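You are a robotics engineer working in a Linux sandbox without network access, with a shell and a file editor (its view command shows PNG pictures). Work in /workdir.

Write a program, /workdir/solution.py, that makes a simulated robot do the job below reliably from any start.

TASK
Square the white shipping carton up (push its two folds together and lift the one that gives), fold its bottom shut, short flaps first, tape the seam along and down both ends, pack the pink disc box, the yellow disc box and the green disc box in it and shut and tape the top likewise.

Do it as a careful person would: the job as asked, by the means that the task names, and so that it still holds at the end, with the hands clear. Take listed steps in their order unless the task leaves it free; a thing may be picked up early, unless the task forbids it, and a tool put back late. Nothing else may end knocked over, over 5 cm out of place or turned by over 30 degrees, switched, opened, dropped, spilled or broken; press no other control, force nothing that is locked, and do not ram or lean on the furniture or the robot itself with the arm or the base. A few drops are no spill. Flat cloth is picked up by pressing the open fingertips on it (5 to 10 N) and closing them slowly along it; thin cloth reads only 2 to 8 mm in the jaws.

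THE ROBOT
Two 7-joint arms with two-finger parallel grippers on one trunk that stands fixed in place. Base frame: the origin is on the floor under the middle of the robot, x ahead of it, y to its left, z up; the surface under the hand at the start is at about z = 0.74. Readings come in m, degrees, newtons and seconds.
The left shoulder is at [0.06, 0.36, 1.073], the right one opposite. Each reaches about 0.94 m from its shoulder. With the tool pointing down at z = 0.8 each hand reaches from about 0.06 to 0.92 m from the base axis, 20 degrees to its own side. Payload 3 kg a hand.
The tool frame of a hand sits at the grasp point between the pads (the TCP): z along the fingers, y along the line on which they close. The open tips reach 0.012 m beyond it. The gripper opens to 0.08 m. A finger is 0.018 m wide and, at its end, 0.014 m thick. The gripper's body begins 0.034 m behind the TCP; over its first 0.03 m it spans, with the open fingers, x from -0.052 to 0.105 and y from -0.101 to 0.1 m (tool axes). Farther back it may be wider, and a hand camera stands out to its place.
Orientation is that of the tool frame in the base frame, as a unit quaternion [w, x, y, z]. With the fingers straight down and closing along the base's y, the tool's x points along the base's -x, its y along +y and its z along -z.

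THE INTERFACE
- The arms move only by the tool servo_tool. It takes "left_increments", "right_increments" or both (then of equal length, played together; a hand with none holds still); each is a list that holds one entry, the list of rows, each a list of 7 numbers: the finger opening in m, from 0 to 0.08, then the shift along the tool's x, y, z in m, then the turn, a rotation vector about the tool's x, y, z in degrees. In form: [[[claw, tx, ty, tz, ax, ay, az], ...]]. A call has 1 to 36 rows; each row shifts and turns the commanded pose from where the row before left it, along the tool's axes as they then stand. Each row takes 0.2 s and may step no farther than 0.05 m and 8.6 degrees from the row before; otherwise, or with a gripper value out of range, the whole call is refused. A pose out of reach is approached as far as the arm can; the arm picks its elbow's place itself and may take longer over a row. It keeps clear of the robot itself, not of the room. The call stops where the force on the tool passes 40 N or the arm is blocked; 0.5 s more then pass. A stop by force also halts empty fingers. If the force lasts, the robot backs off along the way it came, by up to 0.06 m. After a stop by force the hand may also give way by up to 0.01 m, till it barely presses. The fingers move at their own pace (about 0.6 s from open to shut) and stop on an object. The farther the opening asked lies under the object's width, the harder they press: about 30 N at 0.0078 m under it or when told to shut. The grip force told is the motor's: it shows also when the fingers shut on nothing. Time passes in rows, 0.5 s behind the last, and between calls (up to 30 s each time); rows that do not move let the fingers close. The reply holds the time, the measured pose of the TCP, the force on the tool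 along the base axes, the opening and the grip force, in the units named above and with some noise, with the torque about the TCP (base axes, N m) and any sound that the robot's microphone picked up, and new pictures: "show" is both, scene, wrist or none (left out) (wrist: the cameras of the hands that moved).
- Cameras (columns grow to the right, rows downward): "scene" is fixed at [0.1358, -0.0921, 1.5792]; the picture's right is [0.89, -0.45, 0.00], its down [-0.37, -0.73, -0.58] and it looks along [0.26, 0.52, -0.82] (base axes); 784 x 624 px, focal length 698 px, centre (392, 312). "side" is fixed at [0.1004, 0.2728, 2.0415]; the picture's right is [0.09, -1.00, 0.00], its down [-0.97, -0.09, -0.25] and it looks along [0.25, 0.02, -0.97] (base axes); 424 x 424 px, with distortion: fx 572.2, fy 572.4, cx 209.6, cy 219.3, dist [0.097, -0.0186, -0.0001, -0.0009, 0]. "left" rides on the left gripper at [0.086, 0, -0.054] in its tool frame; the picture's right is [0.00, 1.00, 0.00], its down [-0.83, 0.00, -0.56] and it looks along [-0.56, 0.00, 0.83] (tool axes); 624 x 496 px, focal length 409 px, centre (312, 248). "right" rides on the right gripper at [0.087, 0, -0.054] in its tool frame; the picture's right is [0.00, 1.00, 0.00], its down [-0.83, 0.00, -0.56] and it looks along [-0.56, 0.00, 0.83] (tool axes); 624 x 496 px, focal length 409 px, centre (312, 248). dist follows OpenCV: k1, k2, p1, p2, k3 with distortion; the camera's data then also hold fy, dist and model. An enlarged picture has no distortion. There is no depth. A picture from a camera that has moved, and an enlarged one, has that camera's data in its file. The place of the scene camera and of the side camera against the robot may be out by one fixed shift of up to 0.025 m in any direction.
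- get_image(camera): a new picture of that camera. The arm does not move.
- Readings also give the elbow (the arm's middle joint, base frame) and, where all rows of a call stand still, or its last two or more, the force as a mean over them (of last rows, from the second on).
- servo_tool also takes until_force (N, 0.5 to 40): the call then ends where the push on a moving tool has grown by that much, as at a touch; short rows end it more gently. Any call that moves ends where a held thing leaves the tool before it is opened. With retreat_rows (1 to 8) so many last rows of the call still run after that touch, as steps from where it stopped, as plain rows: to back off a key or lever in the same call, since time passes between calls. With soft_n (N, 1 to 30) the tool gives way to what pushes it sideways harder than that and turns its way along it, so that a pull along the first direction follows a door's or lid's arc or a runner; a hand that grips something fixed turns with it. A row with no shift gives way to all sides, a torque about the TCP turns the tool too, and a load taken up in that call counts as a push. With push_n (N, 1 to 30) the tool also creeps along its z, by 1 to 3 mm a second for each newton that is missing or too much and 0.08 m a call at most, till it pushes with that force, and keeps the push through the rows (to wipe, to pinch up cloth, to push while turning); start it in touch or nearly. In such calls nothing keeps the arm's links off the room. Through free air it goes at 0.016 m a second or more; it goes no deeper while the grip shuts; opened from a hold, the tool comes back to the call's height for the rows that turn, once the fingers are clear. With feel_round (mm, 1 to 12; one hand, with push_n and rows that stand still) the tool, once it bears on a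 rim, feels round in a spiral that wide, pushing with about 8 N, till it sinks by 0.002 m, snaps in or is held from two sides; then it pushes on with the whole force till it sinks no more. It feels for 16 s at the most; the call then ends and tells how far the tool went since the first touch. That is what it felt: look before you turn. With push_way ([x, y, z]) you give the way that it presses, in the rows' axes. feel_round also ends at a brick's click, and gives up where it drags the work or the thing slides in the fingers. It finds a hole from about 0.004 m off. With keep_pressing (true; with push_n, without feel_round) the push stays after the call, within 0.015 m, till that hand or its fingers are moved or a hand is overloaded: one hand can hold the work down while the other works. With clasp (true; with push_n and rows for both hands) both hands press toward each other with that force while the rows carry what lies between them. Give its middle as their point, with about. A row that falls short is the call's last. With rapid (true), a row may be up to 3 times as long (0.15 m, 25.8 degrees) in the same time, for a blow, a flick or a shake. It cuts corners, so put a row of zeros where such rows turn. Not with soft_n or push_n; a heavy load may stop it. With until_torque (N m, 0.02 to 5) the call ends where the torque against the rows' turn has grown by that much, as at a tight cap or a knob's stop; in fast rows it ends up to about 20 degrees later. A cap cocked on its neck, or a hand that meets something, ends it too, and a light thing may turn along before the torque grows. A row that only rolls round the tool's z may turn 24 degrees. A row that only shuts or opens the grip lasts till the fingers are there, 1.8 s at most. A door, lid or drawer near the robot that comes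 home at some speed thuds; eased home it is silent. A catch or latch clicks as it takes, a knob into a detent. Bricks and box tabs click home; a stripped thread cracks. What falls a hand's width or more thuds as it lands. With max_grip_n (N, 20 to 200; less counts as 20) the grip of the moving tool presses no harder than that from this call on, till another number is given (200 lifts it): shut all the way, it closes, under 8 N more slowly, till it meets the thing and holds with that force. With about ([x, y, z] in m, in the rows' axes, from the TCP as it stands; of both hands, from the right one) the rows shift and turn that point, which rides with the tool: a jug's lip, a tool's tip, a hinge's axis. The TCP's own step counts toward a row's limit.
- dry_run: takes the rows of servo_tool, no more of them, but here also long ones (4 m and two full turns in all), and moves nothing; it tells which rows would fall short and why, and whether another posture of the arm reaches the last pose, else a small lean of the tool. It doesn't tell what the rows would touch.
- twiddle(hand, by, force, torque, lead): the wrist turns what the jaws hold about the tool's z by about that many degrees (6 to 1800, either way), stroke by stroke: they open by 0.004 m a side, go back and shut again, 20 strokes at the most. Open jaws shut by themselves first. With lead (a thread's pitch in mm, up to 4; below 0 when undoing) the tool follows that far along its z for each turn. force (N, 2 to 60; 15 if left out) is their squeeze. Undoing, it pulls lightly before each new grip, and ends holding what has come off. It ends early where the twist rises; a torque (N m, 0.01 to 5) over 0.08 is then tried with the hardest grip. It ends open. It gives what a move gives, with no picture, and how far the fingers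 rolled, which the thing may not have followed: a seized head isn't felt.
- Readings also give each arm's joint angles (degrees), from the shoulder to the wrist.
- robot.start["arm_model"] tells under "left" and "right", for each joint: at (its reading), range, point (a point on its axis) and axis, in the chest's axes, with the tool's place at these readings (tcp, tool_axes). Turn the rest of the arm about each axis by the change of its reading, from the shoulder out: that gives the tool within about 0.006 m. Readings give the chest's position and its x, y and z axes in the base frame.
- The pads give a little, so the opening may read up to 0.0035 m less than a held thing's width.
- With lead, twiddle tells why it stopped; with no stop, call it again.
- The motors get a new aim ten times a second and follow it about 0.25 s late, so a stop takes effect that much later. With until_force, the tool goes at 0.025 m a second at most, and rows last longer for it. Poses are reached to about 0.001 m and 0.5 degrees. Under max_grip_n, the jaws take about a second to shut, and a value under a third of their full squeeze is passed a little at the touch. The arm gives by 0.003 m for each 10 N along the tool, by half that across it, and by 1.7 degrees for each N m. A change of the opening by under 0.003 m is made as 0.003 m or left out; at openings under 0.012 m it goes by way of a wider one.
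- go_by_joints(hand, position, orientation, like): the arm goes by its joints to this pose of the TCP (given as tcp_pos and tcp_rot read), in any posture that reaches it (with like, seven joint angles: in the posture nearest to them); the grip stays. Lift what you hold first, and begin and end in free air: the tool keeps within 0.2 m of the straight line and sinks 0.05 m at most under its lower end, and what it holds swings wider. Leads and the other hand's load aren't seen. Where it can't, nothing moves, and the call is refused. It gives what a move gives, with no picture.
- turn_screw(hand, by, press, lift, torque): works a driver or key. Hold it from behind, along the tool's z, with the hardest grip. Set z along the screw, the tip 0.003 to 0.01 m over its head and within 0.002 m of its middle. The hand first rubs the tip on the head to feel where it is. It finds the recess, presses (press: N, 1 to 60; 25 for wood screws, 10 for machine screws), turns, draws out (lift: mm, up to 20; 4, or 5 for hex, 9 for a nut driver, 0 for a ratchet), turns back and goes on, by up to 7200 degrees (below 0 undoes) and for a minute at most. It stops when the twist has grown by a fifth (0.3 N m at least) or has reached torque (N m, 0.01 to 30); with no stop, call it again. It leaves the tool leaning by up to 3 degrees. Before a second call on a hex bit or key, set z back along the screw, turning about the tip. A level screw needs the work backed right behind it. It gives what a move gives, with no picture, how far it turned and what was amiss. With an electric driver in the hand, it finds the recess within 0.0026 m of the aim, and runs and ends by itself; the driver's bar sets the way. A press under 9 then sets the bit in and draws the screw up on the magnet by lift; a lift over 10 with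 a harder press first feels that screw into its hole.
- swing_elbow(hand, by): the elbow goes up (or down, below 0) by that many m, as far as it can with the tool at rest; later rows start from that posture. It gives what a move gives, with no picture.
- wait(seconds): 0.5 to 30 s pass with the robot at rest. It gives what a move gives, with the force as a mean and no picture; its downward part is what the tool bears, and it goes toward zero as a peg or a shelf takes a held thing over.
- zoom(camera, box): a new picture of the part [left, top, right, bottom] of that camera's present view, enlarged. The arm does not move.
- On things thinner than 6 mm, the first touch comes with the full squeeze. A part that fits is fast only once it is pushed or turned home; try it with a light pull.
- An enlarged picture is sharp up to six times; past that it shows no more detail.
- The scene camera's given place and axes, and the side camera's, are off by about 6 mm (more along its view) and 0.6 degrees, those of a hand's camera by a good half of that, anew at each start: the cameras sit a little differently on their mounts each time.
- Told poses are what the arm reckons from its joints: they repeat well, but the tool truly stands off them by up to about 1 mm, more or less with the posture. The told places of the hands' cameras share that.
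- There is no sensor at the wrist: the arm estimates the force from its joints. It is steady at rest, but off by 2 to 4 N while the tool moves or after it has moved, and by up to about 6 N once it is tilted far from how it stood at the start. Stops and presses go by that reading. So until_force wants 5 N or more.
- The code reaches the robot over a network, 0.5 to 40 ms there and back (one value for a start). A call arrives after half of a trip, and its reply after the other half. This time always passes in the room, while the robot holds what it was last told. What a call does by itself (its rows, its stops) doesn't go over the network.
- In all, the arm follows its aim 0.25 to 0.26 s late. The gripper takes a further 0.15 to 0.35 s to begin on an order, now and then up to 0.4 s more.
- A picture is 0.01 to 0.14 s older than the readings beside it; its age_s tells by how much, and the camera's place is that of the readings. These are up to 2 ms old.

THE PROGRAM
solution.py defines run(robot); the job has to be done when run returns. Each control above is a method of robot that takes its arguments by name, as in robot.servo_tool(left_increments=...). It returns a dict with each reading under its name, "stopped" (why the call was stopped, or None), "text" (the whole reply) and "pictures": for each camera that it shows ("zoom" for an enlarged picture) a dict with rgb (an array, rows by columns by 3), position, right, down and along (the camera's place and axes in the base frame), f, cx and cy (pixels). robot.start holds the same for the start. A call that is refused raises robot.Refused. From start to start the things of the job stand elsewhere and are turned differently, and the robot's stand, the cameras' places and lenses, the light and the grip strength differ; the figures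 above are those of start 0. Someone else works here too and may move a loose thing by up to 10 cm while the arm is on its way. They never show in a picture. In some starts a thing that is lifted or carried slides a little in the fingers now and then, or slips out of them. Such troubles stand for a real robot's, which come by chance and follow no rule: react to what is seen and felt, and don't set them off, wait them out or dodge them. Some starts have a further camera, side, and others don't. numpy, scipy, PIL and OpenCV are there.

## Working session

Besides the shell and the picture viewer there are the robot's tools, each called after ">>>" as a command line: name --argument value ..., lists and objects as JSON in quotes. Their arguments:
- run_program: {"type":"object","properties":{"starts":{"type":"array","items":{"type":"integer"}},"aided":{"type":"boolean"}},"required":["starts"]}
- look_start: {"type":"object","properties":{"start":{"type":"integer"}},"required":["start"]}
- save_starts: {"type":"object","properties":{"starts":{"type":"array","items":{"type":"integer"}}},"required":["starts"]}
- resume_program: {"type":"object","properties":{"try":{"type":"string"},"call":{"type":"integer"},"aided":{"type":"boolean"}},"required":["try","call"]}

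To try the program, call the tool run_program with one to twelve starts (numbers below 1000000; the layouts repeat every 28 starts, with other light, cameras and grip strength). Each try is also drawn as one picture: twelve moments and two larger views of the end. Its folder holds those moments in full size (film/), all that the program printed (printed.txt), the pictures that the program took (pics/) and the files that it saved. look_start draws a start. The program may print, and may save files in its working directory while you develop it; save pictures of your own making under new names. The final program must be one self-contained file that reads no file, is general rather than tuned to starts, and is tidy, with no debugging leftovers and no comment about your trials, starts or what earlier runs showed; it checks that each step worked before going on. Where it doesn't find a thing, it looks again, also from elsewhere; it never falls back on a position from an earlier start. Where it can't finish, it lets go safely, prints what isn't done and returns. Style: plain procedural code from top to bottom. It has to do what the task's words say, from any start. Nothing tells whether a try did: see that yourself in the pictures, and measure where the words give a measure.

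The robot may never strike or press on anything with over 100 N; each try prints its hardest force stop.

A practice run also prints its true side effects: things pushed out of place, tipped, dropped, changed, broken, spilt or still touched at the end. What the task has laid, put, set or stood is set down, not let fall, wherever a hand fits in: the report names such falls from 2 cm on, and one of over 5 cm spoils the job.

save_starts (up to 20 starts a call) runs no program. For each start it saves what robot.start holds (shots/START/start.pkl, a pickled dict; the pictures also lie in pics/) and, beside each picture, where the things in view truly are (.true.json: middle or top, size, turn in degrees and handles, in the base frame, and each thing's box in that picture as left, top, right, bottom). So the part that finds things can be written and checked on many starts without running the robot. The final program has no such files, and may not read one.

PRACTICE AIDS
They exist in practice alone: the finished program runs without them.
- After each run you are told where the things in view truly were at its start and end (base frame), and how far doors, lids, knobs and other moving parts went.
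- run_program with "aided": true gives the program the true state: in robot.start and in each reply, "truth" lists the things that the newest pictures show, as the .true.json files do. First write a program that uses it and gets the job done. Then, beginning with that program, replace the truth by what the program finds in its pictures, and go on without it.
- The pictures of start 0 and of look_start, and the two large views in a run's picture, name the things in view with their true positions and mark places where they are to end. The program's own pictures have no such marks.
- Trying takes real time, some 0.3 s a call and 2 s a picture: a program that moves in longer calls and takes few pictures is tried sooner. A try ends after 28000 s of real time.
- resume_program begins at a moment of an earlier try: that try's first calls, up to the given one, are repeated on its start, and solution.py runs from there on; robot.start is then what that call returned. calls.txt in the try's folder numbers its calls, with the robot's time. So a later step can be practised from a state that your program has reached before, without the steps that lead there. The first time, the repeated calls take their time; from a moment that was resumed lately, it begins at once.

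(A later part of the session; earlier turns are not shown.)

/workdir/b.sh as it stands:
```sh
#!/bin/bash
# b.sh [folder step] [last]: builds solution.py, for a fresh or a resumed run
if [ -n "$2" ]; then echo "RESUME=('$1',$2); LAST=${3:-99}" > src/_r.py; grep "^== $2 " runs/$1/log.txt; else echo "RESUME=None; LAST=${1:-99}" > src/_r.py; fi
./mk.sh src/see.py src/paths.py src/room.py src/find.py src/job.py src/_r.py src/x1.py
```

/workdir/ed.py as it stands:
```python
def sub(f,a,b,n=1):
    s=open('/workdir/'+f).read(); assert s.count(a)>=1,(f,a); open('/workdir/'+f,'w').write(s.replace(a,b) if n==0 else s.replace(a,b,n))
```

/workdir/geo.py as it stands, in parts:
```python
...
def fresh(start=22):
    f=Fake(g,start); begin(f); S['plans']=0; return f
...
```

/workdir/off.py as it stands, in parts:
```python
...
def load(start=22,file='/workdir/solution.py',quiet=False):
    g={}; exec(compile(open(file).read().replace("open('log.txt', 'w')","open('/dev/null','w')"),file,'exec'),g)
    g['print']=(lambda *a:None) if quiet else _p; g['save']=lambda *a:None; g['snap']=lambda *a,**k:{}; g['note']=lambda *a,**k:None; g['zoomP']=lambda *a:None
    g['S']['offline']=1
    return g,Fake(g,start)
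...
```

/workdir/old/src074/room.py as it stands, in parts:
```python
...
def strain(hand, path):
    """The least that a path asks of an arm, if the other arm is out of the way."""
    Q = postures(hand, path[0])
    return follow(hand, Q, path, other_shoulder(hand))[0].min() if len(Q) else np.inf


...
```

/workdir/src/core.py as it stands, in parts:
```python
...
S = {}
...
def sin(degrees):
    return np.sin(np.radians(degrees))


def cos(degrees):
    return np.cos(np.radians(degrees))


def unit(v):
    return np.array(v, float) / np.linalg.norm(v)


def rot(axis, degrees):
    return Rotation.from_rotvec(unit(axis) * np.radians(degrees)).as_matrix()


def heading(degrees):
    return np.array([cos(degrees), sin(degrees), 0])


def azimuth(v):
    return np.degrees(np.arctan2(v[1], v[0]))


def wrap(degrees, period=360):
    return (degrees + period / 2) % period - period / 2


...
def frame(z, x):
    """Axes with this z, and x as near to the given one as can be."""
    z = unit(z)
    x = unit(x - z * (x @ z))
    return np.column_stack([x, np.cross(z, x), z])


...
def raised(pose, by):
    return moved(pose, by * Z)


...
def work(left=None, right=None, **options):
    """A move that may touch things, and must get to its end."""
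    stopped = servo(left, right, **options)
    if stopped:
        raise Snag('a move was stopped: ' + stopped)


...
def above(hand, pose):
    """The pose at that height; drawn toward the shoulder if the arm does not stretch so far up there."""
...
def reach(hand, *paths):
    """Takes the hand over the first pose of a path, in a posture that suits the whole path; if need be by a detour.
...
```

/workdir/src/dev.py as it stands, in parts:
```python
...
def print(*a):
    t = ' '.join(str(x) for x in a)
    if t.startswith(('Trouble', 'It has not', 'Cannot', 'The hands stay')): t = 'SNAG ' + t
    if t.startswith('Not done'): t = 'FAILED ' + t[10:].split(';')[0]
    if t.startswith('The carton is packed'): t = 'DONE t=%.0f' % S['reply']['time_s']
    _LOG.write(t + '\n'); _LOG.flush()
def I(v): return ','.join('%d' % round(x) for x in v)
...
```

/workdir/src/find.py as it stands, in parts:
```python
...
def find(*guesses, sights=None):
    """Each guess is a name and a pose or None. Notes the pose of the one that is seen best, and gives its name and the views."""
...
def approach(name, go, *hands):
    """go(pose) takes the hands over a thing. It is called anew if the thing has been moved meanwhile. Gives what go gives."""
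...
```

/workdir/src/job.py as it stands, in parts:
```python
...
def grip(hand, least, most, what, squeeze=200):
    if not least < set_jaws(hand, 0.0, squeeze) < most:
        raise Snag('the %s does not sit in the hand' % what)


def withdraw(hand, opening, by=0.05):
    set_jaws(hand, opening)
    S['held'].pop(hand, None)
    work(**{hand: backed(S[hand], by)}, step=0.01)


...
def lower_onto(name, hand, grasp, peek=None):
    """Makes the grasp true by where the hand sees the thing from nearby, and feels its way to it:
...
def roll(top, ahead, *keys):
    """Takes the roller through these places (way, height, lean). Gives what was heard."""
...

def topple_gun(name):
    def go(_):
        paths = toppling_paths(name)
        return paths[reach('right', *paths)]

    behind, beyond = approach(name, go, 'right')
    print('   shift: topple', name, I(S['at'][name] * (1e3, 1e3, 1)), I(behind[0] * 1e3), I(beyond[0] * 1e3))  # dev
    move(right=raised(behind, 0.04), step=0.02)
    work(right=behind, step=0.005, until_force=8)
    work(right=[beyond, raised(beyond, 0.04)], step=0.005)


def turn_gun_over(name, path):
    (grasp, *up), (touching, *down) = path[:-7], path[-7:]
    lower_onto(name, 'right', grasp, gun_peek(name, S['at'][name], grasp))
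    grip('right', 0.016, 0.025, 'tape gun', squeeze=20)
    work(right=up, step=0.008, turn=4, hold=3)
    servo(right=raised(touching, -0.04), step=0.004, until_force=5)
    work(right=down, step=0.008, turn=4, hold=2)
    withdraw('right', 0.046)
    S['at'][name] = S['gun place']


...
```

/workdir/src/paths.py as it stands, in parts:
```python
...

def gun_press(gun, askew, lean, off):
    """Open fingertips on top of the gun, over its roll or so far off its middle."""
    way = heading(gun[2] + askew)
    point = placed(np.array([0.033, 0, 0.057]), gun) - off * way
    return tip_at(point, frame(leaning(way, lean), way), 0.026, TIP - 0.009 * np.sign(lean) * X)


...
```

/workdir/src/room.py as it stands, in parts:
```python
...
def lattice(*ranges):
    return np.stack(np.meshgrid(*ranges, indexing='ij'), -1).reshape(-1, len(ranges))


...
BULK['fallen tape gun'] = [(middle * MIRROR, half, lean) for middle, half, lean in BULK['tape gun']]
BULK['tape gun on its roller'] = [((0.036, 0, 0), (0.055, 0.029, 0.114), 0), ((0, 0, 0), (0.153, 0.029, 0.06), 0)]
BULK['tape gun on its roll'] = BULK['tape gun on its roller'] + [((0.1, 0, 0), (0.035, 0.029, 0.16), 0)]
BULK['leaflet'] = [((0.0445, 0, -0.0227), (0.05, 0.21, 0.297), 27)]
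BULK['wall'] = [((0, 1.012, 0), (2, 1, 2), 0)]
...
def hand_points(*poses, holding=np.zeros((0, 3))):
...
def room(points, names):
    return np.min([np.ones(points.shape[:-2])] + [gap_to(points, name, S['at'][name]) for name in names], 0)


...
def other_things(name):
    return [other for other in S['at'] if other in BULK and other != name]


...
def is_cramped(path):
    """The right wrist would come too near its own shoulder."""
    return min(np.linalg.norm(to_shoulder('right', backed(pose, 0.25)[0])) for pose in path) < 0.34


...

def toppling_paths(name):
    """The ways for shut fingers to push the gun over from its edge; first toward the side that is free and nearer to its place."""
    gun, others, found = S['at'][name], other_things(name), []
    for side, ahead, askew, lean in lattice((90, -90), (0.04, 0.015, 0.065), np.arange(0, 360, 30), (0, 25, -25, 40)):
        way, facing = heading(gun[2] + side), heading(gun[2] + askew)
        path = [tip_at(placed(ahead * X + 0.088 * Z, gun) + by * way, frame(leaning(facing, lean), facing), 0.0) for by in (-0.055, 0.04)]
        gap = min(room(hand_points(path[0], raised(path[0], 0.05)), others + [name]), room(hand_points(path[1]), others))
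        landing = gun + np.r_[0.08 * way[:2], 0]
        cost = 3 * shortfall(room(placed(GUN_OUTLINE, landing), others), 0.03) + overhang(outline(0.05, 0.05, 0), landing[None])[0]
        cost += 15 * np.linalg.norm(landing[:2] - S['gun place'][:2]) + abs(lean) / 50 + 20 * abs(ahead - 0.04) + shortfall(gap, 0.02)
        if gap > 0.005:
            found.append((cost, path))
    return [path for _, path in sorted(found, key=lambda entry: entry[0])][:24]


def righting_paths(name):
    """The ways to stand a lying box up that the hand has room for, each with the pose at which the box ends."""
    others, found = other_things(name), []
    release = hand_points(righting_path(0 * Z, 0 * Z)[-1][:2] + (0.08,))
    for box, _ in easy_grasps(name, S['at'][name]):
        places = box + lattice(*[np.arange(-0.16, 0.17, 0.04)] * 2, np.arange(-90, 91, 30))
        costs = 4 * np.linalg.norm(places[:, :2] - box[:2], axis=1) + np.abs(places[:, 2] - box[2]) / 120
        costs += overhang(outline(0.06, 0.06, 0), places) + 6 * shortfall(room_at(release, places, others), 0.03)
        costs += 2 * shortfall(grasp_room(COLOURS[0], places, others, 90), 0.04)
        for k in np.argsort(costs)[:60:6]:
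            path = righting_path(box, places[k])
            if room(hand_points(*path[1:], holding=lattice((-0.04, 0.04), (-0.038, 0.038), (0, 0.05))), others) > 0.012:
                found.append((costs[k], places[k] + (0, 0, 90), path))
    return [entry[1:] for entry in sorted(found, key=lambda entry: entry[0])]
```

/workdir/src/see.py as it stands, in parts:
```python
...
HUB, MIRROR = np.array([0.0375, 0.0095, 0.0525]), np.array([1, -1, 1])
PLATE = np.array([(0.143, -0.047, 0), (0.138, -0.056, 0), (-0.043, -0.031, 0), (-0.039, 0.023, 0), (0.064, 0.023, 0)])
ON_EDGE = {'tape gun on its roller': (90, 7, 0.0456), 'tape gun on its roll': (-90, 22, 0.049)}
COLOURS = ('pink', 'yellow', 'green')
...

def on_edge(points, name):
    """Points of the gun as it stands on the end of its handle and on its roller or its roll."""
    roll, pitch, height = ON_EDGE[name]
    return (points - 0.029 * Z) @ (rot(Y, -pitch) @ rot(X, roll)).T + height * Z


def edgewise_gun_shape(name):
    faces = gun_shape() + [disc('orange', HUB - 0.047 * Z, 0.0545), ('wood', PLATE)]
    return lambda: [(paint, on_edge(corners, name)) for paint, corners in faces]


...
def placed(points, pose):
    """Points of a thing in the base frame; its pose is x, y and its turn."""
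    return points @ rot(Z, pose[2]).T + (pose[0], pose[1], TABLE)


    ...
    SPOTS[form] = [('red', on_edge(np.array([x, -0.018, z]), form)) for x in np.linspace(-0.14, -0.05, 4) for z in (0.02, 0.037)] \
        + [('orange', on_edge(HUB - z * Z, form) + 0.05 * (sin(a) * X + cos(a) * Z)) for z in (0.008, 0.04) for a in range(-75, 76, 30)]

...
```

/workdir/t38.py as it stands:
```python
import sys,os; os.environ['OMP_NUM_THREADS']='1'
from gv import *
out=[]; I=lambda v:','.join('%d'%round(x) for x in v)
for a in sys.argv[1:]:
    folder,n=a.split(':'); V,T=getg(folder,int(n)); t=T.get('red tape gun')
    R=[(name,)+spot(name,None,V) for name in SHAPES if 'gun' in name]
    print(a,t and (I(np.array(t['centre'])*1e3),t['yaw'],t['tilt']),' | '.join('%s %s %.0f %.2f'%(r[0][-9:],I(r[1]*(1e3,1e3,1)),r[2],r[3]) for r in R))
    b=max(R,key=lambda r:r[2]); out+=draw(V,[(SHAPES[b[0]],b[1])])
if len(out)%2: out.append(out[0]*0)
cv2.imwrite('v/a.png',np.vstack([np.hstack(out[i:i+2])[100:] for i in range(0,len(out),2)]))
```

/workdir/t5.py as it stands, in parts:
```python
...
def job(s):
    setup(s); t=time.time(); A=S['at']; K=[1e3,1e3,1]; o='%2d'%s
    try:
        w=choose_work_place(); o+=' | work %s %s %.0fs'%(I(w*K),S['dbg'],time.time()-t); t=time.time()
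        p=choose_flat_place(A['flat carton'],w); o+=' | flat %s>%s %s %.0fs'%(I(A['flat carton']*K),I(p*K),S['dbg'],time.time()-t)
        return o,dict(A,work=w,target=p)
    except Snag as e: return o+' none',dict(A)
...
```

>>> resume_program --try "111_start99" --call 439 --aided true

```text
start 99: the program ran to its end; ended at 1848 s after 347 calls; force stops 0; side effects: none; picture: runs/113_start99/film.png
truly, at the start (base frame, m): white shipping carton middle [0.616, 0.177, 0.741], turned -89.0 degrees; disc box middle [0.369, 0.404, 0.778], turned -144.0 degrees; white shipping carton inside top [0.571, 0.176, 0.813], turned -89.0 degrees; disc box middle [0.529, 0.37, 0.778], turned -178.0 degrees; disc box middle [0.673, 0.362, 0.778], turned 105.0 degrees; white shipping carton back bottom flap middle [0.533, 0.035, 0.75], turned to 0.0 degrees (shut 90.0, open 0.0); white shipping carton right bottom flap middle [0.537, 0.005, 0.744], turned to -0.0 degrees (shut 90.0, open 0.0); white shipping carton back wall middle [0.618, 0.037, 0.75], turned to 178.0 degrees (shut 90.0, open 0.0); white shipping carton right wall middle [0.619, 0.007, 0.744], turned to 2.0 degrees (shut 90.0, open 0.0); red tape gun middle [0.561, -0.201, 0.769], turned 11.0 degrees; white shipping carton right top flap middle [0.701, 0.008, 0.744], turned to -0.0 degrees (shut 90.0, open 0.0); white shipping carton back top flap middle [0.704, 0.039, 0.75], turned to 0.0 degrees (shut 90.0, open 0.0); white shipping carton front bottom flap middle [0.53, 0.175, 0.741], turned to 0.0 degrees (shut 90.0, open 0.0); white shipping carton left bottom flap middle [0.533, 0.205, 0.747], turned to 0.0 degrees (shut 90.0, open 0.0); white shipping carton left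 wall middle [0.615, 0.207, 0.747], turned to 2.0 degrees (shut 90.0, open 0.0); white shipping carton front top flap middle [0.701, 0.178, 0.741], turned to 0.0 degrees (shut 90.0, open 0.0)
truly, at the end (base frame, m): white shipping carton middle [0.525, 0.149, 0.791], turned 0.0 degrees; disc box middle [0.578, 0.104, 0.784], turned 0.0 degrees; white shipping carton inside top [0.525, 0.077, 0.747], turned 0.0 degrees; disc box middle [0.574, 0.049, 0.784], turned 180.0 degrees; disc box middle [0.48, 0.106, 0.784], turned -1.0 degrees; white shipping carton back top flap middle [0.531, 0.041, 0.841], turned to 90.1 degrees (shut 90.0, open 0.0); white shipping carton left top flap middle [0.462, 0.079, 0.838], turned to 90.0 degrees (shut 90.0, open 0.0); white shipping carton front top flap middle [0.525, 0.113, 0.841], turned to 90.3 degrees (shut 90.0, open 0.0); white shipping carton back wall middle [0.531, 0.006, 0.791], turned to 92.7 degrees (shut 90.0, open 0.0); white shipping carton right top flap middle [0.594, 0.076, 0.838], turned to 90.0 degrees (shut 90.0, open 0.0)
truly, parts that move: white shipping carton back bottom flap turns from 90 (shut) to 0 (open) degrees: 0 at the start, -1.6 to 90.3 on the way, 90 at the end; white shipping carton right bottom flap turns from 90 (shut) to 0 (open) degrees: -0 at the start, -0 to 121.2 on the way, 89.7 at the end; white shipping carton back wall turns from 90 (shut) to 0 (open) degrees: 178 at the start, 48.3 to 178 on the way, 92.7 at the end; white shipping carton right wall turns from 90 (shut) to 0 (open) degrees: 2 at the start, 2 to 131.7 on the way, 87.3 at the end; white shipping carton right top flap turns from 90 (shut) to 0 (open) degrees: -0 at the start, -0 to 100.6 on the way, 90 at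 the end; white shipping carton back top flap turns from 90 (shut) to 0 (open) degrees: 0 at the start, -105.5 to 90.3 on the way, 90.1 at the end; white shipping carton front bottom flap turns from 90 (shut) to 0 (open) degrees: 0 at the start, 0 to 90.3 on the way, 90 at the end; white shipping carton left bottom flap turns from 90 (shut) to 0 (open) degrees: 0 at the start, 0 to 101.5 on the way, 89.7 at the end
```

```bash
cd /workdir && cat runs/$(ls runs | tail -1)/log.txt | cut -c1-200; ./b.sh 111_start100 17
```

```text
== 17 put the tape gun back t=1068 call=439 g=52 cpu=1
  see tapegunonitsroll 592,-303,13 q0.66 err -2,0,0
  again tapegunonitsroll 593,-303,13 q0.50 err -1,0,0
   shift: topple tape gun on its roller 592,-303,13 644,-347,840 622,-255,840
  see tapegunonitsroll 571,-242,37 q0.52 err -1,0,0
  again tapegunonitsroll 573,-241,37 q0.52 err 1,1,0
   shift: topple tape gun on its roller 571,-242,37 636,-262,840 579,-186,840
  see tapegunonitsroll 528,-194,60 q0.55 err 0,0,0
  again tapegunonitsroll 528,-194,60 q0.60 err 0,0,0
   shift: topple tape gun on its roller 528,-194,60 500,-132,840 582,-180,840
  see tapegunonitsroll 575,-233,38 q0.68 err -1,-1,0
  again tapegunonitsroll 577,-232,38 q0.51 err 1,0,0
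   shift: topple tape gun on its roller 575,-233,38 640,-251,840 582,-176,840
  see tapegunonitsroll 531,-186,61 q0.54 err 0,0,-1
  again tapegunonitsroll 532,-185,61 q0.59 err 1,1,-1
   shift: topple tape gun on its roller 531,-186,61 502,-125,840 585,-170,840
  see tapegunonitsroll 581,-223,39 q0.72 err 0,0,0
  again tapegunonitsroll 581,-223,39 q0.53 err 0,0,0
   shift: topple tape gun on its roller 581,-223,39 646,-241,840 586,-167,840
  see tapegunonitsroll 535,-177,63 q0.56 err 0,0,0
  again tapegunonitsroll 536,-177,63 q0.58 err 1,0,0
   shift: topple tape gun on its roller 535,-177,63 505,-116,840 589,-160,840
  see tapegunonitsroll 585,-214,40 q0.70 err -1,0,-1
  again tapegunonitsroll 586,-213,40 q0.50 err 0,1,-1
   shift: topple tape gun on its roller 585,-214,40 651,-230,840 590,-157,840
SNAG Trouble while trying to put the tape gun back: the tape gun does not come back to its place.
   <snag> btf=90 rtf=90 bbf=90 rw=87 ltf=90 ftf=90 | C 525,149,791 yaw 0 tilt 90
[snag] t=1225.9 | L p=328,365,1282 e=0,0,0 F=0,0,0 q=-18,-53,4,133,14,96,-68 | R p=590,-158,880 e=0,0,0 F=2,0,1 g=0.0 q=5,20,16,124,-9,38,77
  see tapegunonitsroll 539,-169,63 q0.56 err -1,0,-1
  again tapegunonitsroll 539,-168,63 q0.58 err -1,1,-1
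   shift: topple tape gun on its roller 539,-169,63 508,-109,840 593,-151,840
  see tapegunonitsroll 589,-204,41 q0.70 err -1,0,0
  again tapegunonitsroll 590,-203,41 q0.59 err 0,1,0
   shift: topple tape gun on its roller 589,-204,41 583,-137,840 646,-208,840
  see tapegunonitsroll 624,-257,18 q0.62 err -1,0,-1
  again tapegunonitsroll 626,-257,19 q0.52 err 1,0,0
   shift: topple tape gun on its roller 624,-257,18 679,-297,840 649,-207,840
  see tapegunonitsroll 598,-199,42 q0.56 err -1,0,0
  again tapegunonitsroll 599,-198,42 q0.59 err 0,1,0
   shift: topple tape gun on its roller 598,-199,42 591,-131,840 654,-202,840
  see tapegunonitsroll 632,-251,19 q0.60 err -1,0,0
  again tapegunonitsroll 633,-251,19 q0.53 err 0,0,0
   shift: topple tape gun on its roller 632,-251,19 687,-291,840 657,-201,840
  see tapegunonitsroll 605,-193,42 q0.55 err -2,-1,-1
  again tapegunonitsroll 607,-190,43 q0.60 err 0,2,0
   shift: topple tape gun on its roller 605,-193,42 598,-125,840 662,-195,840
  see tapegunonitsroll 641,-244,20 q0.60 err -1,0,0
  again tapegunonitsroll 642,-244,20 q0.51 err 0,0,0
   shift: topple tape gun on its roller 641,-244,20 697,-282,840 665,-192,840
  see tapegunonitsroll 612,-186,44 q0.56 err -1,0,0
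  again tapegunonitsroll 613,-186,44 q0.59 err 0,0,0
   shift: topple tape gun on its roller 612,-186,44 604,-119,840 669,-188,840
SNAG Trouble while trying to put the tape gun back: the tape gun does not come back to its place.
   <snag> btf=90 rtf=90 rw=87 bbf=90 ftf=90 ltf=90 | C 525,149,791 yaw 0 tilt 90
[snag] t=1391.8 | L p=327,365,1282 e=0,0,0 F=0,0,0 q=-18,-53,4,133,14,97,-68 | R p=669,-188,881 e=0,0,1 F=2,2,2 g=0.0 q=-9,31,27,108,-20,45,75
  see tapegunonitsroll 649,-238,21 q0.65 err -1,-1,0
  again tapegunonitsroll 650,-237,21 q0.52 err 0,0,0
   shift: topple tape gun on its roller 649,-238,21 706,-275,840 671,-186,840
  see tapegunonitsroll 619,-180,44 q0.58 err -1,-1,-1
  again tapegunonitsroll 621,-180,44 q0.42 err 1,-1,-1
   shift: topple tape gun on its roller 619,-180,44 609,-113,840 676,-181,840
  see tapegunonitsroll 656,-230,23 q0.68 err -1,0,1
  again tapegunonitsroll 657,-230,22 q0.51 err 0,0,0
   shift: topple tape gun on its roller 656,-230,23 714,-265,840 677,-178,840
  see tapegunonitsroll 626,-173,45 q0.58 err -1,0,-1
  again tapegunonitsroll 627,-172,45 q0.60 err 0,1,-1
   shift: topple tape gun on its roller 626,-173,45 615,-106,840 682,-173,840
  see tapegunonitsroll 664,-223,23 q0.67 err 0,-1,0
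  again tapegunonitsroll 665,-222,23 q0.52 err 1,0,0
   shift: topple tape gun on its roller 664,-223,23 722,-258,840 685,-171,840
  see tapegunonitsroll 633,-167,46 q0.57 err -1,-1,0
  again tapegunonitsroll 635,-166,46 q0.42 err 1,0,0
   shift: topple tape gun on its roller 633,-167,46 621,-100,840 690,-166,840
  see tapegunonitsroll 671,-216,24 q0.68 err -1,0,0
  again tapegunonitsroll 672,-216,23 q0.51 err 0,0,-1
   shift: topple tape gun on its roller 671,-216,24 730,-251,840 692,-164,840
  see tapegunonitsroll 640,-160,47 q0.57 err 0,0,0
  again tapegunonitsroll 642,-160,47 q0.42 err 2,0,0
   shift: topple tape gun on its roller 640,-160,47 627,-94,840 696,-159,840
SNAG Trouble while trying to put the tape gun back: the tape gun does not come back to its place.
   <snag> rtf=90 rw=87 btf=90 bbf=90 ftf=90 ltf=90 | C 525,149,791 yaw 0 tilt 90
[snag] t=1570.8 | L p=328,365,1282 e=0,0,0 F=0,0,-2 q=-19,-53,5,132,14,97,-68 | R p=697,-159,879 e=1,0,-1 F=2,2,1 g=0.0 q=-10,39,32,99,-26,50,-104
  see tapegunonitsroll 679,-209,24 q0.67 err -1,0,0
  again tapegunonitsroll 680,-209,24 q0.51 err 0,0,0
   shift: topple tape gun on its roller 679,-209,24 738,-242,840 699,-156,840
  see tapegunonitsroll 646,-154,48 q0.58 err -1,-1,0
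  again tapegunonitsroll 648,-153,48 q0.41 err 1,0,0
   shift: topple tape gun on its roller 646,-154,48 633,-87,840 703,-151,840
  see tapegunonitsroll 686,-202,25 q0.67 err -1,-1,0
  again tapegunonitsroll 688,-201,25 q0.51 err 1,0,0
   shift: topple tape gun on its roller 686,-202,25 746,-234,840 706,-148,840
  see tapegunonitsroll 655,-147,48 q0.57 err 0,-1,0
  again tapegunonitsroll 656,-146,48 q0.43 err 1,0,0
   shift: topple tape gun on its roller 655,-147,48 641,-80,840 711,-144,840
  see tapegunonitsroll 696,-195,26 q0.66 err 0,0,0
  again tapegunonitsroll 696,-195,25 q0.56 err 0,0,-1
   shift: topple tape gun on its roller 696,-195,26 755,-227,840 714,-142,840
  see tapegunonitsroll 662,-140,49 q0.56 err 0,0,0
  again tapegunonitsroll 664,-140,49 q0.42 err 2,0,0
   shift: topple tape gun on its roller 662,-140,49 647,-74,840 718,-137,840
  see tapegunonitsroll 703,-188,27 q0.67 err 0,0,1
  again tapegunonitsroll 704,-188,26 q0.50 err 1,0,0
   shift: topple tape gun on its roller 703,-188,27 763,-220,840 721,-135,840
  see tapegunonitsroll 668,-135,49 q0.57 err 0,-1,0
  again tapegunonitsroll 670,-134,49 q0.43 err 2,0,0
   shift: topple tape gun on its roller 668,-135,49 653,-68,840 724,-131,840
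SNAG Trouble while trying to put the tape gun back: the tape gun does not come back to its place.
   <snag> rw=87 rtf=90 btf=90 bbf=90 ftf=90 ltf=90 fbf=90 | C 525,149,791 yaw 0 tilt 90
[snag] t=1758.4 | L p=328,365,1282 e=0,0,0 F=0,-1,-1 q=-18,-53,5,133,14,97,-68 | R p=724,-130,880 e=0,0,-1 F=2,2,1 g=0.0 q=-4,43,28,89,-24,54,-107
  see falltapegun 716,-188,51 q0.75 err 0,1,-1
  again falltapegun 717,-189,52 q0.87 err 1,0,0
  again falltapegun 716,-189,50 q0.79 err 0,0,-2
  see tapegun 564,-202,10 q0.83 err -1,1,0
DONE t=1848
== 17 put the tape gun back t=1165 call=479 g=62 cpu=130
```

>>> resume_program --try "111_start100" --call 479 --aided true

```text
start 100: the program ran to its end; ended at 1302 s after 62 calls; force stops 0; side effects: none; picture: runs/114_start100/film.png
truly, at the start (base frame, m): white shipping carton middle [0.614, 0.145, 0.741], turned -89.0 degrees; disc box middle [0.677, 0.457, 0.778], turned -19.0 degrees; white shipping carton inside top [0.569, 0.144, 0.813], turned -89.0 degrees; disc box middle [0.486, 0.396, 0.778], turned 99.0 degrees; disc box middle [0.634, 0.346, 0.778], turned 15.0 degrees; white shipping carton back wall middle [0.616, 0.005, 0.75], turned to 178.0 degrees (shut 90.0, open 0.0); white shipping carton back top flap middle [0.701, 0.006, 0.75], turned to 0.0 degrees (shut 90.0, open 0.0); white shipping carton right wall middle [0.616, -0.025, 0.744], turned to 2.0 degrees (shut 90.0, open 0.0); white shipping carton right top flap middle [0.698, -0.024, 0.744], turned to -0.0 degrees (shut 90.0, open 0.0); white shipping carton back bottom flap middle [0.53, 0.004, 0.75], turned to 0.0 degrees (shut 90.0, open 0.0); white shipping carton right bottom flap middle [0.534, -0.026, 0.744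], turned to -0.0 degrees (shut 90.0, open 0.0); white shipping carton front top flap middle [0.699, 0.146, 0.741], turned to 0.0 degrees (shut 90.0, open 0.0); white shipping carton left wall middle [0.613, 0.175, 0.747], turned to 2.0 degrees (shut 90.0, open 0.0); white shipping carton left top flap middle [0.695, 0.176, 0.747], turned to 0.0 degrees (shut 90.0, open 0.0); red tape gun middle [0.745, -0.212, 0.769], turned 5.0 degrees; white shipping carton front bottom flap middle [0.528, 0.144, 0.741], turned to 0.0 degrees (shut 90.0, open 0.0)
truly, at the end (base frame, m): white shipping carton middle [0.544, 0.165, 0.791], turned 0.0 degrees; disc box middle [0.594, 0.12, 0.784], turned -180.0 degrees; white shipping carton inside top [0.544, 0.093, 0.747], turned 0.0 degrees; disc box middle [0.594, 0.066, 0.784], turned 179.0 degrees; disc box middle [0.5, 0.121, 0.784], turned 1.0 degrees; white shipping carton back top flap middle [0.551, 0.057, 0.841], turned to 90.1 degrees (shut 90.0, open 0.0); white shipping carton front top flap middle [0.544, 0.129, 0.841], turned to 90.3 degrees (shut 90.0, open 0.0); white shipping carton left top flap middle [0.482, 0.094, 0.838], turned to 90.0 degrees (shut 90.0, open 0.0); white shipping carton right top flap middle [0.614, 0.092, 0.838], turned to 90.0 degrees (shut 90.0, open 0.0); white shipping carton back wall middle [0.551, 0.022, 0.791], turned to 92.7 degrees (shut 90.0, open 0.0); white shipping carton left wall middle [0.446, 0.092, 0.791], turned to 87.3 degrees (shut 90.0, open 0.0)
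truly, parts that move: white shipping carton back wall turns from 90 (shut) to 0 (open) degrees: 178 at the start, 59.5 to 178 on the way, 92.7 at the end; white shipping carton back top flap turns from 90 (shut) to 0 (open) degrees: 0 at the start, -107.6 to 90.3 on the way, 90.1 at the end; white shipping carton right wall turns from 90 (shut) to 0 (open) degrees: 2 at the start, 2 to 120.5 on the way, 87.3 at the end; white shipping carton right top flap turns from 90 (shut) to 0 (open) degrees: -0 at the start, -0 to 101.8 on the way, 90 at the end; white shipping carton back bottom flap turns from 90 (shut) to 0 (open) degrees: 0 at the start, -1.7 to 90.3 on the way, 90 at the end; white shipping carton right bottom flap turns from 90 (shut) to 0 (open) degrees: -0 at the start, -0 to 103.8 on the way, 89.7 at the end; white shipping carton front top flap turns from 90 (shut) to 0 (open) degrees: 0 at the start, -108.2 to 90.3 on the way, 90.3 at the end; white shipping carton left wall turns from 90 (shut) to 0 (open) degrees: 2 at the start, 2 to 120.5 on the way, 87.3 at the end
```

```bash
cd /workdir && cat runs/$(ls runs | tail -1)/log.txt | cut -c1-200
```

```text
== 17 put the tape gun back t=1165 call=479 g=62 cpu=1
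  see tapegunonitsroll 817,-46,162 q0.54 err 0,-1,0
  again tapegunonitsroll 819,-45,161 q0.87 err 2,0,-1
   shift: topple tape gun on its roll 817,-46,162 816,13,839 786,-77,839
  see tapegunonitsroll 792,-123,172 q0.55 err 0,1,0
  again tapegunonitsroll 793,-124,172 q0.53 err 1,0,0
   shift: topple tape gun on its roll 792,-123,172 760,-63,840 747,-157,840
  see tapegunonitsroll 788,-189,194 q0.58 err -1,1,0
  again tapegunonitsroll 787,-190,194 q0.52 err -2,0,0
   shift: topple tape gun on its roll 788,-189,194 735,-140,839 758,-232,839
  see tapegunonitsroll 808,-254,212 q0.63 err -3,-1,0
  again tapegunonitsroll 813,-252,212 q0.54 err 2,1,0
   shift: topple tape gun on its roll 808,-254,212 806,-326,839 756,-245,839
  see tapegun 757,-164,180 q0.77 err 1,0,0
  again tapegun 756,-165,180 q0.51 err 0,-1,0
  again tapegun 758,-166,181 q0.63 err 2,-2,1
   gun: tcp in gun axes [-32.9 -17.7  32.1] tilt 0 yaw off 0.7 grip 28.4 told [-28.  -18.5  52. ]
[down] t=1292.3 | R p=719,-230,773 e=0,0,1 F=0,2,-2 g=22.0
DONE t=1302
```

```bash
cd /workdir && cat > /tmp/e.py <<'E'
from ed import sub
import re
V='src/see.py'; R='src/room.py'; J='src/job.py'; F='src/find.py'; P='src/paths.py'
def cut(f,a,b,new):
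    s=open(f).read(); i=s.index(a); j=s.index(b,i); open(f,'w').write(s[:i]+new+s[j:])
cut(V,'def on_edge(','def edgewise_gun_shape','''def on_edge(points, name, tilt=90):
    """Points of the gun as it is tilted up from its plate, to stand on the end of its handle and on its roller or its roll."""
    foot = -ON_EDGE[name]
    return foot + (points - foot) @ rot(np.cross(Z, foot), tilt).T


''')
sub(V,"(90, 7, 0.0456)","0.0456 * heading(83)"); sub(V,"(-90, 22, 0.049)","0.049 * heading(-68)")
sub(V,'''        + [('orange', on_edge(HUB - z * Z, form) + 0.05 * (sin(a) * X + cos(a) * Z)) for z in (0.008, 0.04) for a in range(-75, 76, 30)]''',
'''        + [('orange', on_edge(HUB - z * Z + 0.05 * heading(azimuth(ON_EDGE[form]) + a), form))
           for z in (0.008, 0.04) for a in range(-75, 76, 30)]''')
cut(R,"BULK['tape gun on its roller']","BULK['leaflet']","")
cut(R,'def toppling_paths(','def righting_paths','''def toppling_paths(name):
    """The ways to take the gun that stands on an edge to its place, turned as it should be or less, and tilt it over there."""
    gun, place, paths = S['at'][name], S['gun place'], []
    for share, lean in lattice((0, 0.35, 0.7, 1), (0, 20)):
        grasp, there = roll_grasp(name, gun, 90, lean), place + share * wrap(gun[2] - place[2]) * Z
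        down = [raised(roll_grasp(name, there, tilt, lean), 0.002) for tilt in (90, 72, 53)]
        paths.append([grasp[:2] + (0.08,), above('right', grasp), above('right', down[0])] + down)
    return [path for path in paths if room(hand_points(*path), other_things(name)) > 0.005 and not is_cramped(path)]


''')
sub(P,'''def gun_press(''','''def roll_grasp(name, gun, tilt, lean):
    """Jaws across the top of the roll, with the gun tilted so far toward standing on an edge."""
    up = unit(ON_EDGE[name])
    ahead = unit(X - up * up[0])
    point, axes = HUB - 0.0245 * Z + 0.04 * up - 0.012 * ahead, frame(ahead * sin(lean) - up * cos(lean), -ahead)
    return placed(on_edge(point, name, tilt), gun), rot(Z, gun[2]) @ rot(np.cross(up, Z), tilt) @ axes, 0.0


def gun_press(''')
cut(J,'def topple_gun(','def turn_gun_over','''def topple_gun(name):
    def go(_):
        paths = toppling_paths(name)
        return paths[reach('right', *paths)]

    grasp, *way = approach(name, go, 'right')
    print('   shift: topple', name, I(S['at'][name] * (1e3, 1e3, 1)))  # dev
    lower_onto(name, 'right', grasp, raised(grasp, 0.1))
    grip('right', 0.042, 0.06, 'tape gun')
    work(right=way[:2], step=0.015, turn=6)
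    work(right=way[2:], step=0.008, turn=4, hold=2)
    withdraw('right', 0.08)
    S['at'][name] = S['gun place']


''')
E
python3 /tmp/e.py; python3 t38.py 111_start99:53 111_start100:63 111_start100:67; cat > t39.py <<'E'
from t5 import *
import geo; G=geo.g
for run,name,pose in (('111_start99','tape gun on its roller',(.593,-.303,14)),('111_start100','tape gun on its roll',(.818,-.046,162))):
    S.clear(); f=fresh(int(run[9:])%28); st=pickle.load(open('runs/%s/state17.pkl'%run,'rb')); S.update(st); S['offline']=1; S['robot']=f
    S['at'].pop('tape gun'); k=1 if 'roller' in name else -1; S['at'][name]=np.r_[placed(k*.076*Y,pose)[:2],pose[2]+(7 if k>0 else -22)]; print(S['at'][name],S['gun place'])
    t=time.time(); P=toppling_paths(name); print(time.time()-t,len(P))
    for p in P[:10]: print(I(p[0][0]*1e3),I(p[-1][0]*1e3),I(p[0][1][:,0]*100),I(p[0][1][:,2]*100),I(p[-1][1][:,2]*100),round(strain('right',p),1))
E
python3 t39.py;  ./b.sh 111_start99 17
```

```text
111_start99:53 ('594,-303,786', 13.0, 90) ts roller 575,-231,21 61 0.66 |  its roll 611,-381,350 6 0.37 | tape gun 533,183,283 2 0.22 |  tape gun 626,70,172 -15 0.25
111_start100:63 ('817,-45,789', 162.0, 90) ts roller 1044,-72,328 16 0.60 |  its roll 842,29,140 47 0.54 | tape gun 836,-40,143 10 0.42 |  tape gun 796,109,301 -3 0.32
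111_start100:67 None ts roller 789,-116,171 11 0.41 |  its roll 842,28,140 48 0.53 | tape gun 1015,-125,317 1 0.36 |  tape gun 938,72,72 -13 0.27
[ 0.57461394 -0.22925752 21.        ] [ 0.56172558 -0.20010274  9.21908893]
0.007389068603515625 8
616,-295,840 586,-207,838 -97,-24,0 0,0,-100 2,-60,-80 0.0
616,-295,840 586,-207,838 -91,-23,-34 33,8,-94 36,-55,-75 0.0
616,-295,840 587,-205,838 -97,-24,0 0,0,-100 7,-60,-80 0.0
616,-295,840 587,-205,838 -91,-23,-34 33,8,-94 40,-52,-75 0.1
616,-295,840 587,-204,838 -97,-24,0 0,0,-100 11,-59,-80 0.0
616,-295,840 587,-204,838 -91,-23,-34 33,8,-94 44,-49,-75 0.1
616,-295,840 587,-202,838 -97,-24,0 0,0,-100 15,-58,-80 0.0
616,-295,840 587,-202,838 -91,-23,-34 33,8,-94 47,-47,-75 0.2
[8.41485292e-01 2.62802952e-02 1.40000000e+02] [ 0.74736197 -0.20887926  4.25904745]
0.634244441986084 4
793,-39,834 764,-184,834 95,-31,0 0,0,-100 -27,54,-80 0.4
793,-39,834 741,-180,834 95,-31,0 0,0,-100 -58,17,-80 22.1
793,-39,834 721,-194,834 95,-31,0 0,0,-100 -51,-31,-80 16.6
793,-39,834 718,-215,834 95,-31,0 0,0,-100 -19,-57,-80 0.4
== 17 put the tape gun back t=1068 call=439 g=52 cpu=102
```

```bash
cd /workdir && ls && wc -l src/*.py && cat b.sh fin.sh rep.sh
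```

```text
__pycache__
b.sh
bx.sh
ed.py
fin.sh
geo.py
gv.py
kin.py
lay.py
mk.sh
mkcache.py
mont.py
off.py
old
ortho.py
pics
rep.sh
runs
shots
show.sh
sim.py
solution.py
src
start0
t1.py
t10.py
t11.py
t12.py
t13.py
t14.py
t15.py
t16.py
t17.py
t18.py
t19.py
t2.py
t20.py
t21.py
t22.py
t23.py
t24.py
t25.py
t26.py
t27.py
t28.py
t29.py
t3.py
t30.py
t31.py
t32.py
t33.py
t34.py
t35.py
t36.py
t37.py
t38.py
t39.py
t4.py
t5.py
t6.py
t7.py
t8.py
t9.py
v
vis.py
     1 src/_r.py
   503 src/core.py
   113 src/dev.py
   126 src/find.py
     6 src/head.py
   607 src/job.py
   236 src/paths.py
   339 src/room.py
   357 src/see.py
    31 src/truth.py
    19 src/x1.py
     5 src/x2.py
  2343 total
#!/bin/bash
# b.sh [folder step] [last]: builds solution.py, for a fresh or a resumed run
if [ -n "$2" ]; then echo "RESUME=('$1',$2); LAST=${3:-99}" > src/_r.py; grep "^== $2 " runs/$1/log.txt; else echo "RESUME=None; LAST=${1:-99}" > src/_r.py; fi
./mk.sh src/see.py src/paths.py src/room.py src/find.py src/job.py src/_r.py src/x1.py
#!/bin/bash
# builds the final, self-contained solution.py
cat src/head.py src/core.py src/see.py src/paths.py src/room.py src/find.py src/job.py | grep -v '  # dev$' > solution.py; python3 -m py_compile solution.py && cp solution.py v/final.py
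#!/bin/bash
# rep.sh [run number]: the troubles in each try of the newest (or that) run
N=${1:-$(ls runs | tail -1 | cut -c1-3)}
for d in $(ls -dv runs/${N}_*); do echo "## $d: $(grep -E '^(DONE|FAILED)' $d/log.txt) $(grep '^==' $d/log.txt | tail -1 | cut -d' ' -f2) $(grep -E '^   (work|flat) ' $d/log.txt | awk '{printf "%s %s %s ", $1,$2,$3}')"; grep -E "SNAG|!!|\?\?|shift|snag\]" $d/log.txt | grep -v "heard: snap" | sed -e 's/Trouble while trying to //; s/(the readings are from after the stop)//; s/the force on the tool passed its limit at//; s/out of reach, approached as far as the arm can//; s/; the command.*//' | awk '!s[$0]++' | cut -c1-${2:-190} | head -${3:-6}; done; date
```

>>> resume_program --try "111_start99" --call 439 --aided true

```text
start 99: the program ran to its end; ended at 1165 s after 74 calls; force stops 0; side effects: none; picture: runs/115_start99/film.png
truly, at the start (base frame, m): white shipping carton middle [0.616, 0.177, 0.741], turned -89.0 degrees; disc box middle [0.369, 0.404, 0.778], turned -144.0 degrees; white shipping carton inside top [0.571, 0.176, 0.813], turned -89.0 degrees; disc box middle [0.529, 0.37, 0.778], turned -178.0 degrees; disc box middle [0.673, 0.362, 0.778], turned 105.0 degrees; white shipping carton back bottom flap middle [0.533, 0.035, 0.75], turned to 0.0 degrees (shut 90.0, open 0.0); white shipping carton right bottom flap middle [0.537, 0.005, 0.744], turned to -0.0 degrees (shut 90.0, open 0.0); white shipping carton back wall middle [0.618, 0.037, 0.75], turned to 178.0 degrees (shut 90.0, open 0.0); white shipping carton right wall middle [0.619, 0.007, 0.744], turned to 2.0 degrees (shut 90.0, open 0.0); red tape gun middle [0.561, -0.201, 0.769], turned 11.0 degrees; white shipping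 carton right top flap middle [0.701, 0.008, 0.744], turned to -0.0 degrees (shut 90.0, open 0.0); white shipping carton back top flap middle [0.704, 0.039, 0.75], turned to 0.0 degrees (shut 90.0, open 0.0); white shipping carton front bottom flap middle [0.53, 0.175, 0.741], turned to 0.0 degrees (shut 90.0, open 0.0); white shipping carton left bottom flap middle [0.533, 0.205, 0.747], turned to 0.0 degrees (shut 90.0, open 0.0); white shipping carton left wall middle [0.615, 0.207, 0.747], turned to 2.0 degrees (shut 90.0, open 0.0); white shipping carton front top flap middle [0.701, 0.178, 0.741], turned to 0.0 degrees (shut 90.0, open 0.0)
truly, at the end (base frame, m): white shipping carton middle [0.525, 0.149, 0.791], turned 0.0 degrees; white shipping carton back top flap middle [0.531, 0.041, 0.841], turned to 90.1 degrees (shut 90.0, open 0.0); white shipping carton left top flap middle [0.462, 0.079, 0.838], turned to 90.0 degrees (shut 90.0, open 0.0); white shipping carton front top flap middle [0.525, 0.113, 0.841], turned to 90.3 degrees (shut 90.0, open 0.0); white shipping carton back wall middle [0.531, 0.006, 0.791], turned to 92.7 degrees (shut 90.0, open 0.0); white shipping carton right top flap middle [0.594, 0.076, 0.838], turned to 90.0 degrees (shut 90.0, open 0.0); white shipping carton left wall middle [0.426, 0.077, 0.791], turned to 87.3 degrees (shut 90.0, open 0.0)
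truly, parts that move: white shipping carton back bottom flap turns from 90 (shut) to 0 (open) degrees: 0 at the start, 0 to 0 on the way, 0 at the end; white shipping carton right bottom flap turns from 90 (shut) to 0 (open) degrees: -0 at the start, -0 to -0 on the way, -0 at the end; white shipping carton back wall turns from 90 (shut) to 0 (open) degrees: 178 at the start, 92.7 to 178 on the way, 92.7 at the end; white shipping carton right wall turns from 90 (shut) to 0 (open) degrees: 2 at the start, 2 to 87.3 on the way, 87.3 at the end; white shipping carton right top flap turns from 90 (shut) to 0 (open) degrees: -0 at the start, -0 to 90 on the way, 90 at the end; white shipping carton back top flap turns from 90 (shut) to 0 (open) degrees: 0 at the start, 0 to 90.1 on the way, 90.1 at the end; white shipping carton front bottom flap turns from 90 (shut) to 0 (open) degrees: 0 at the start, 0 to 0 on the way, 0 at the end; white shipping carton left bottom flap turns from 90 (shut) to 0 (open) degrees: 0 at the start, 0 to 0 on the way, 0 at the end
```

```bash
cd /workdir && cat runs/115_start99/log.txt | cut -c1-220 | tail -40; cat runs/115_start99/printed.txt | tail -5
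```

```text
== 17 put the tape gun back t=1068 call=439 g=52 cpu=0
  see tapegunonitsroll 575,-231,21 q0.67 err -19,72,8
  again tapegunonitsroll 573,-232,20 q0.41 err -21,71,7
   shift: topple tape gun on its roller 575,-231,21
  again tapegunonitsroll 574,-232,20 q0.34 err -20,71,7
SNAG Trouble while trying to put the tape gun back: the tape gun on its roller is not where it was.
   <snag> btf=90 rtf=90 rw=87 ltf=90 ftf=90 | C 525,149,791 yaw 0 tilt 90
[snag] t=1080.6 | L p=328,365,1283 e=1,0,1 F=2,-1,-1 q=-18,-53,5,132,14,97,-69 | R p=616,-296,940 e=0,0,0 F=0,1,1 q=1,12,5,124,-2,44,-6
  see tapegunonitsroll 574,-231,21 q0.64 err -20,72,8
  again tapegunonitsroll 576,-231,20 q0.43 err -18,72,7
   shift: topple tape gun on its roller 574,-231,21
  again tapegunonitsroll 576,-231,20 q0.36 err -18,72,7
SNAG Trouble while trying to put the tape gun back: the tape gun on its roller is not where it was.
   <snag> btf=90 rtf=90 rw=87 ltf=90 ftf=90 | C 525,149,791 yaw 0 tilt 90
[snag] t=1096.5 | L p=327,365,1282 e=0,0,0 F=0,-1,-2 q=-18,-54,5,133,14,96,-68 | R p=616,-296,940 e=0,0,0 F=2,2,2 q=2,12,5,124,-1,44,-7
  see tapegunonitsroll 575,-231,20 q0.58 err -19,72,7
  again tapegunonitsroll 576,-231,20 q0.42 err -18,72,7
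   shift: topple tape gun on its roller 575,-231,20
  again tapegunonitsroll 576,-231,20 q0.36 err -18,72,7
SNAG Trouble while trying to put the tape gun back: the tape gun on its roller is not where it was.
   <snag> btf=90 rtf=90 rw=87 ltf=90 ftf=90 | C 525,149,791 yaw 0 tilt 90
[snag] t=1113.9 | L p=328,365,1282 e=0,0,0 F=0,2,-1 q=-18,-54,4,133,14,96,-68 | R p=615,-297,939 e=0,0,0 F=2,1,1 q=2,12,4,124,-2,44,-6
  see tapegunonitsroll 575,-231,20 q0.59 err -19,72,7
  again tapegunonitsroll 577,-231,20 q0.42 err -17,72,7
   shift: topple tape gun on its roller 575,-231,20
  again tapegunonitsroll 576,-231,20 q0.36 err -18,72,7
SNAG Trouble while trying to put the tape gun back: the tape gun on its roller is not where it was.
   <snag> btf=90 rtf=90 rw=87 ltf=90 ftf=90 | C 525,149,791 yaw 0 tilt 90
[snag] t=1129.8 | L p=326,365,1282 e=-1,0,0 F=1,1,0 q=-18,-54,5,133,14,97,-68 | R p=615,-297,941 e=0,-1,1 F=2,2,1 q=2,12,4,124,-1,44,-6
  see tapegunonitsroll 574,-231,21 q0.62 err -20,72,8
  again tapegunonitsroll 574,-231,20 q0.44 err -20,72,7
   shift: topple tape gun on its roller 574,-231,21
  again tapegunonitsroll 576,-231,20 q0.36 err -18,72,7
SNAG Trouble while trying to put the tape gun back: the tape gun on its roller is not where it was.
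   <snag> btf=90 rtf=90 rw=87 ltf=90 ftf=90 | C 525,149,791 yaw 0 tilt 90
[snag] t=1146.7 | L p=327,365,1283 e=0,0,1 F=2,-1,-2 q=-18,-53,4,132,14,97,-68 | R p=616,-297,940 e=0,-1,0 F=1,2,0 q=3,12,4,124,-1,44,-7
FAILED put the tape gun back.
```

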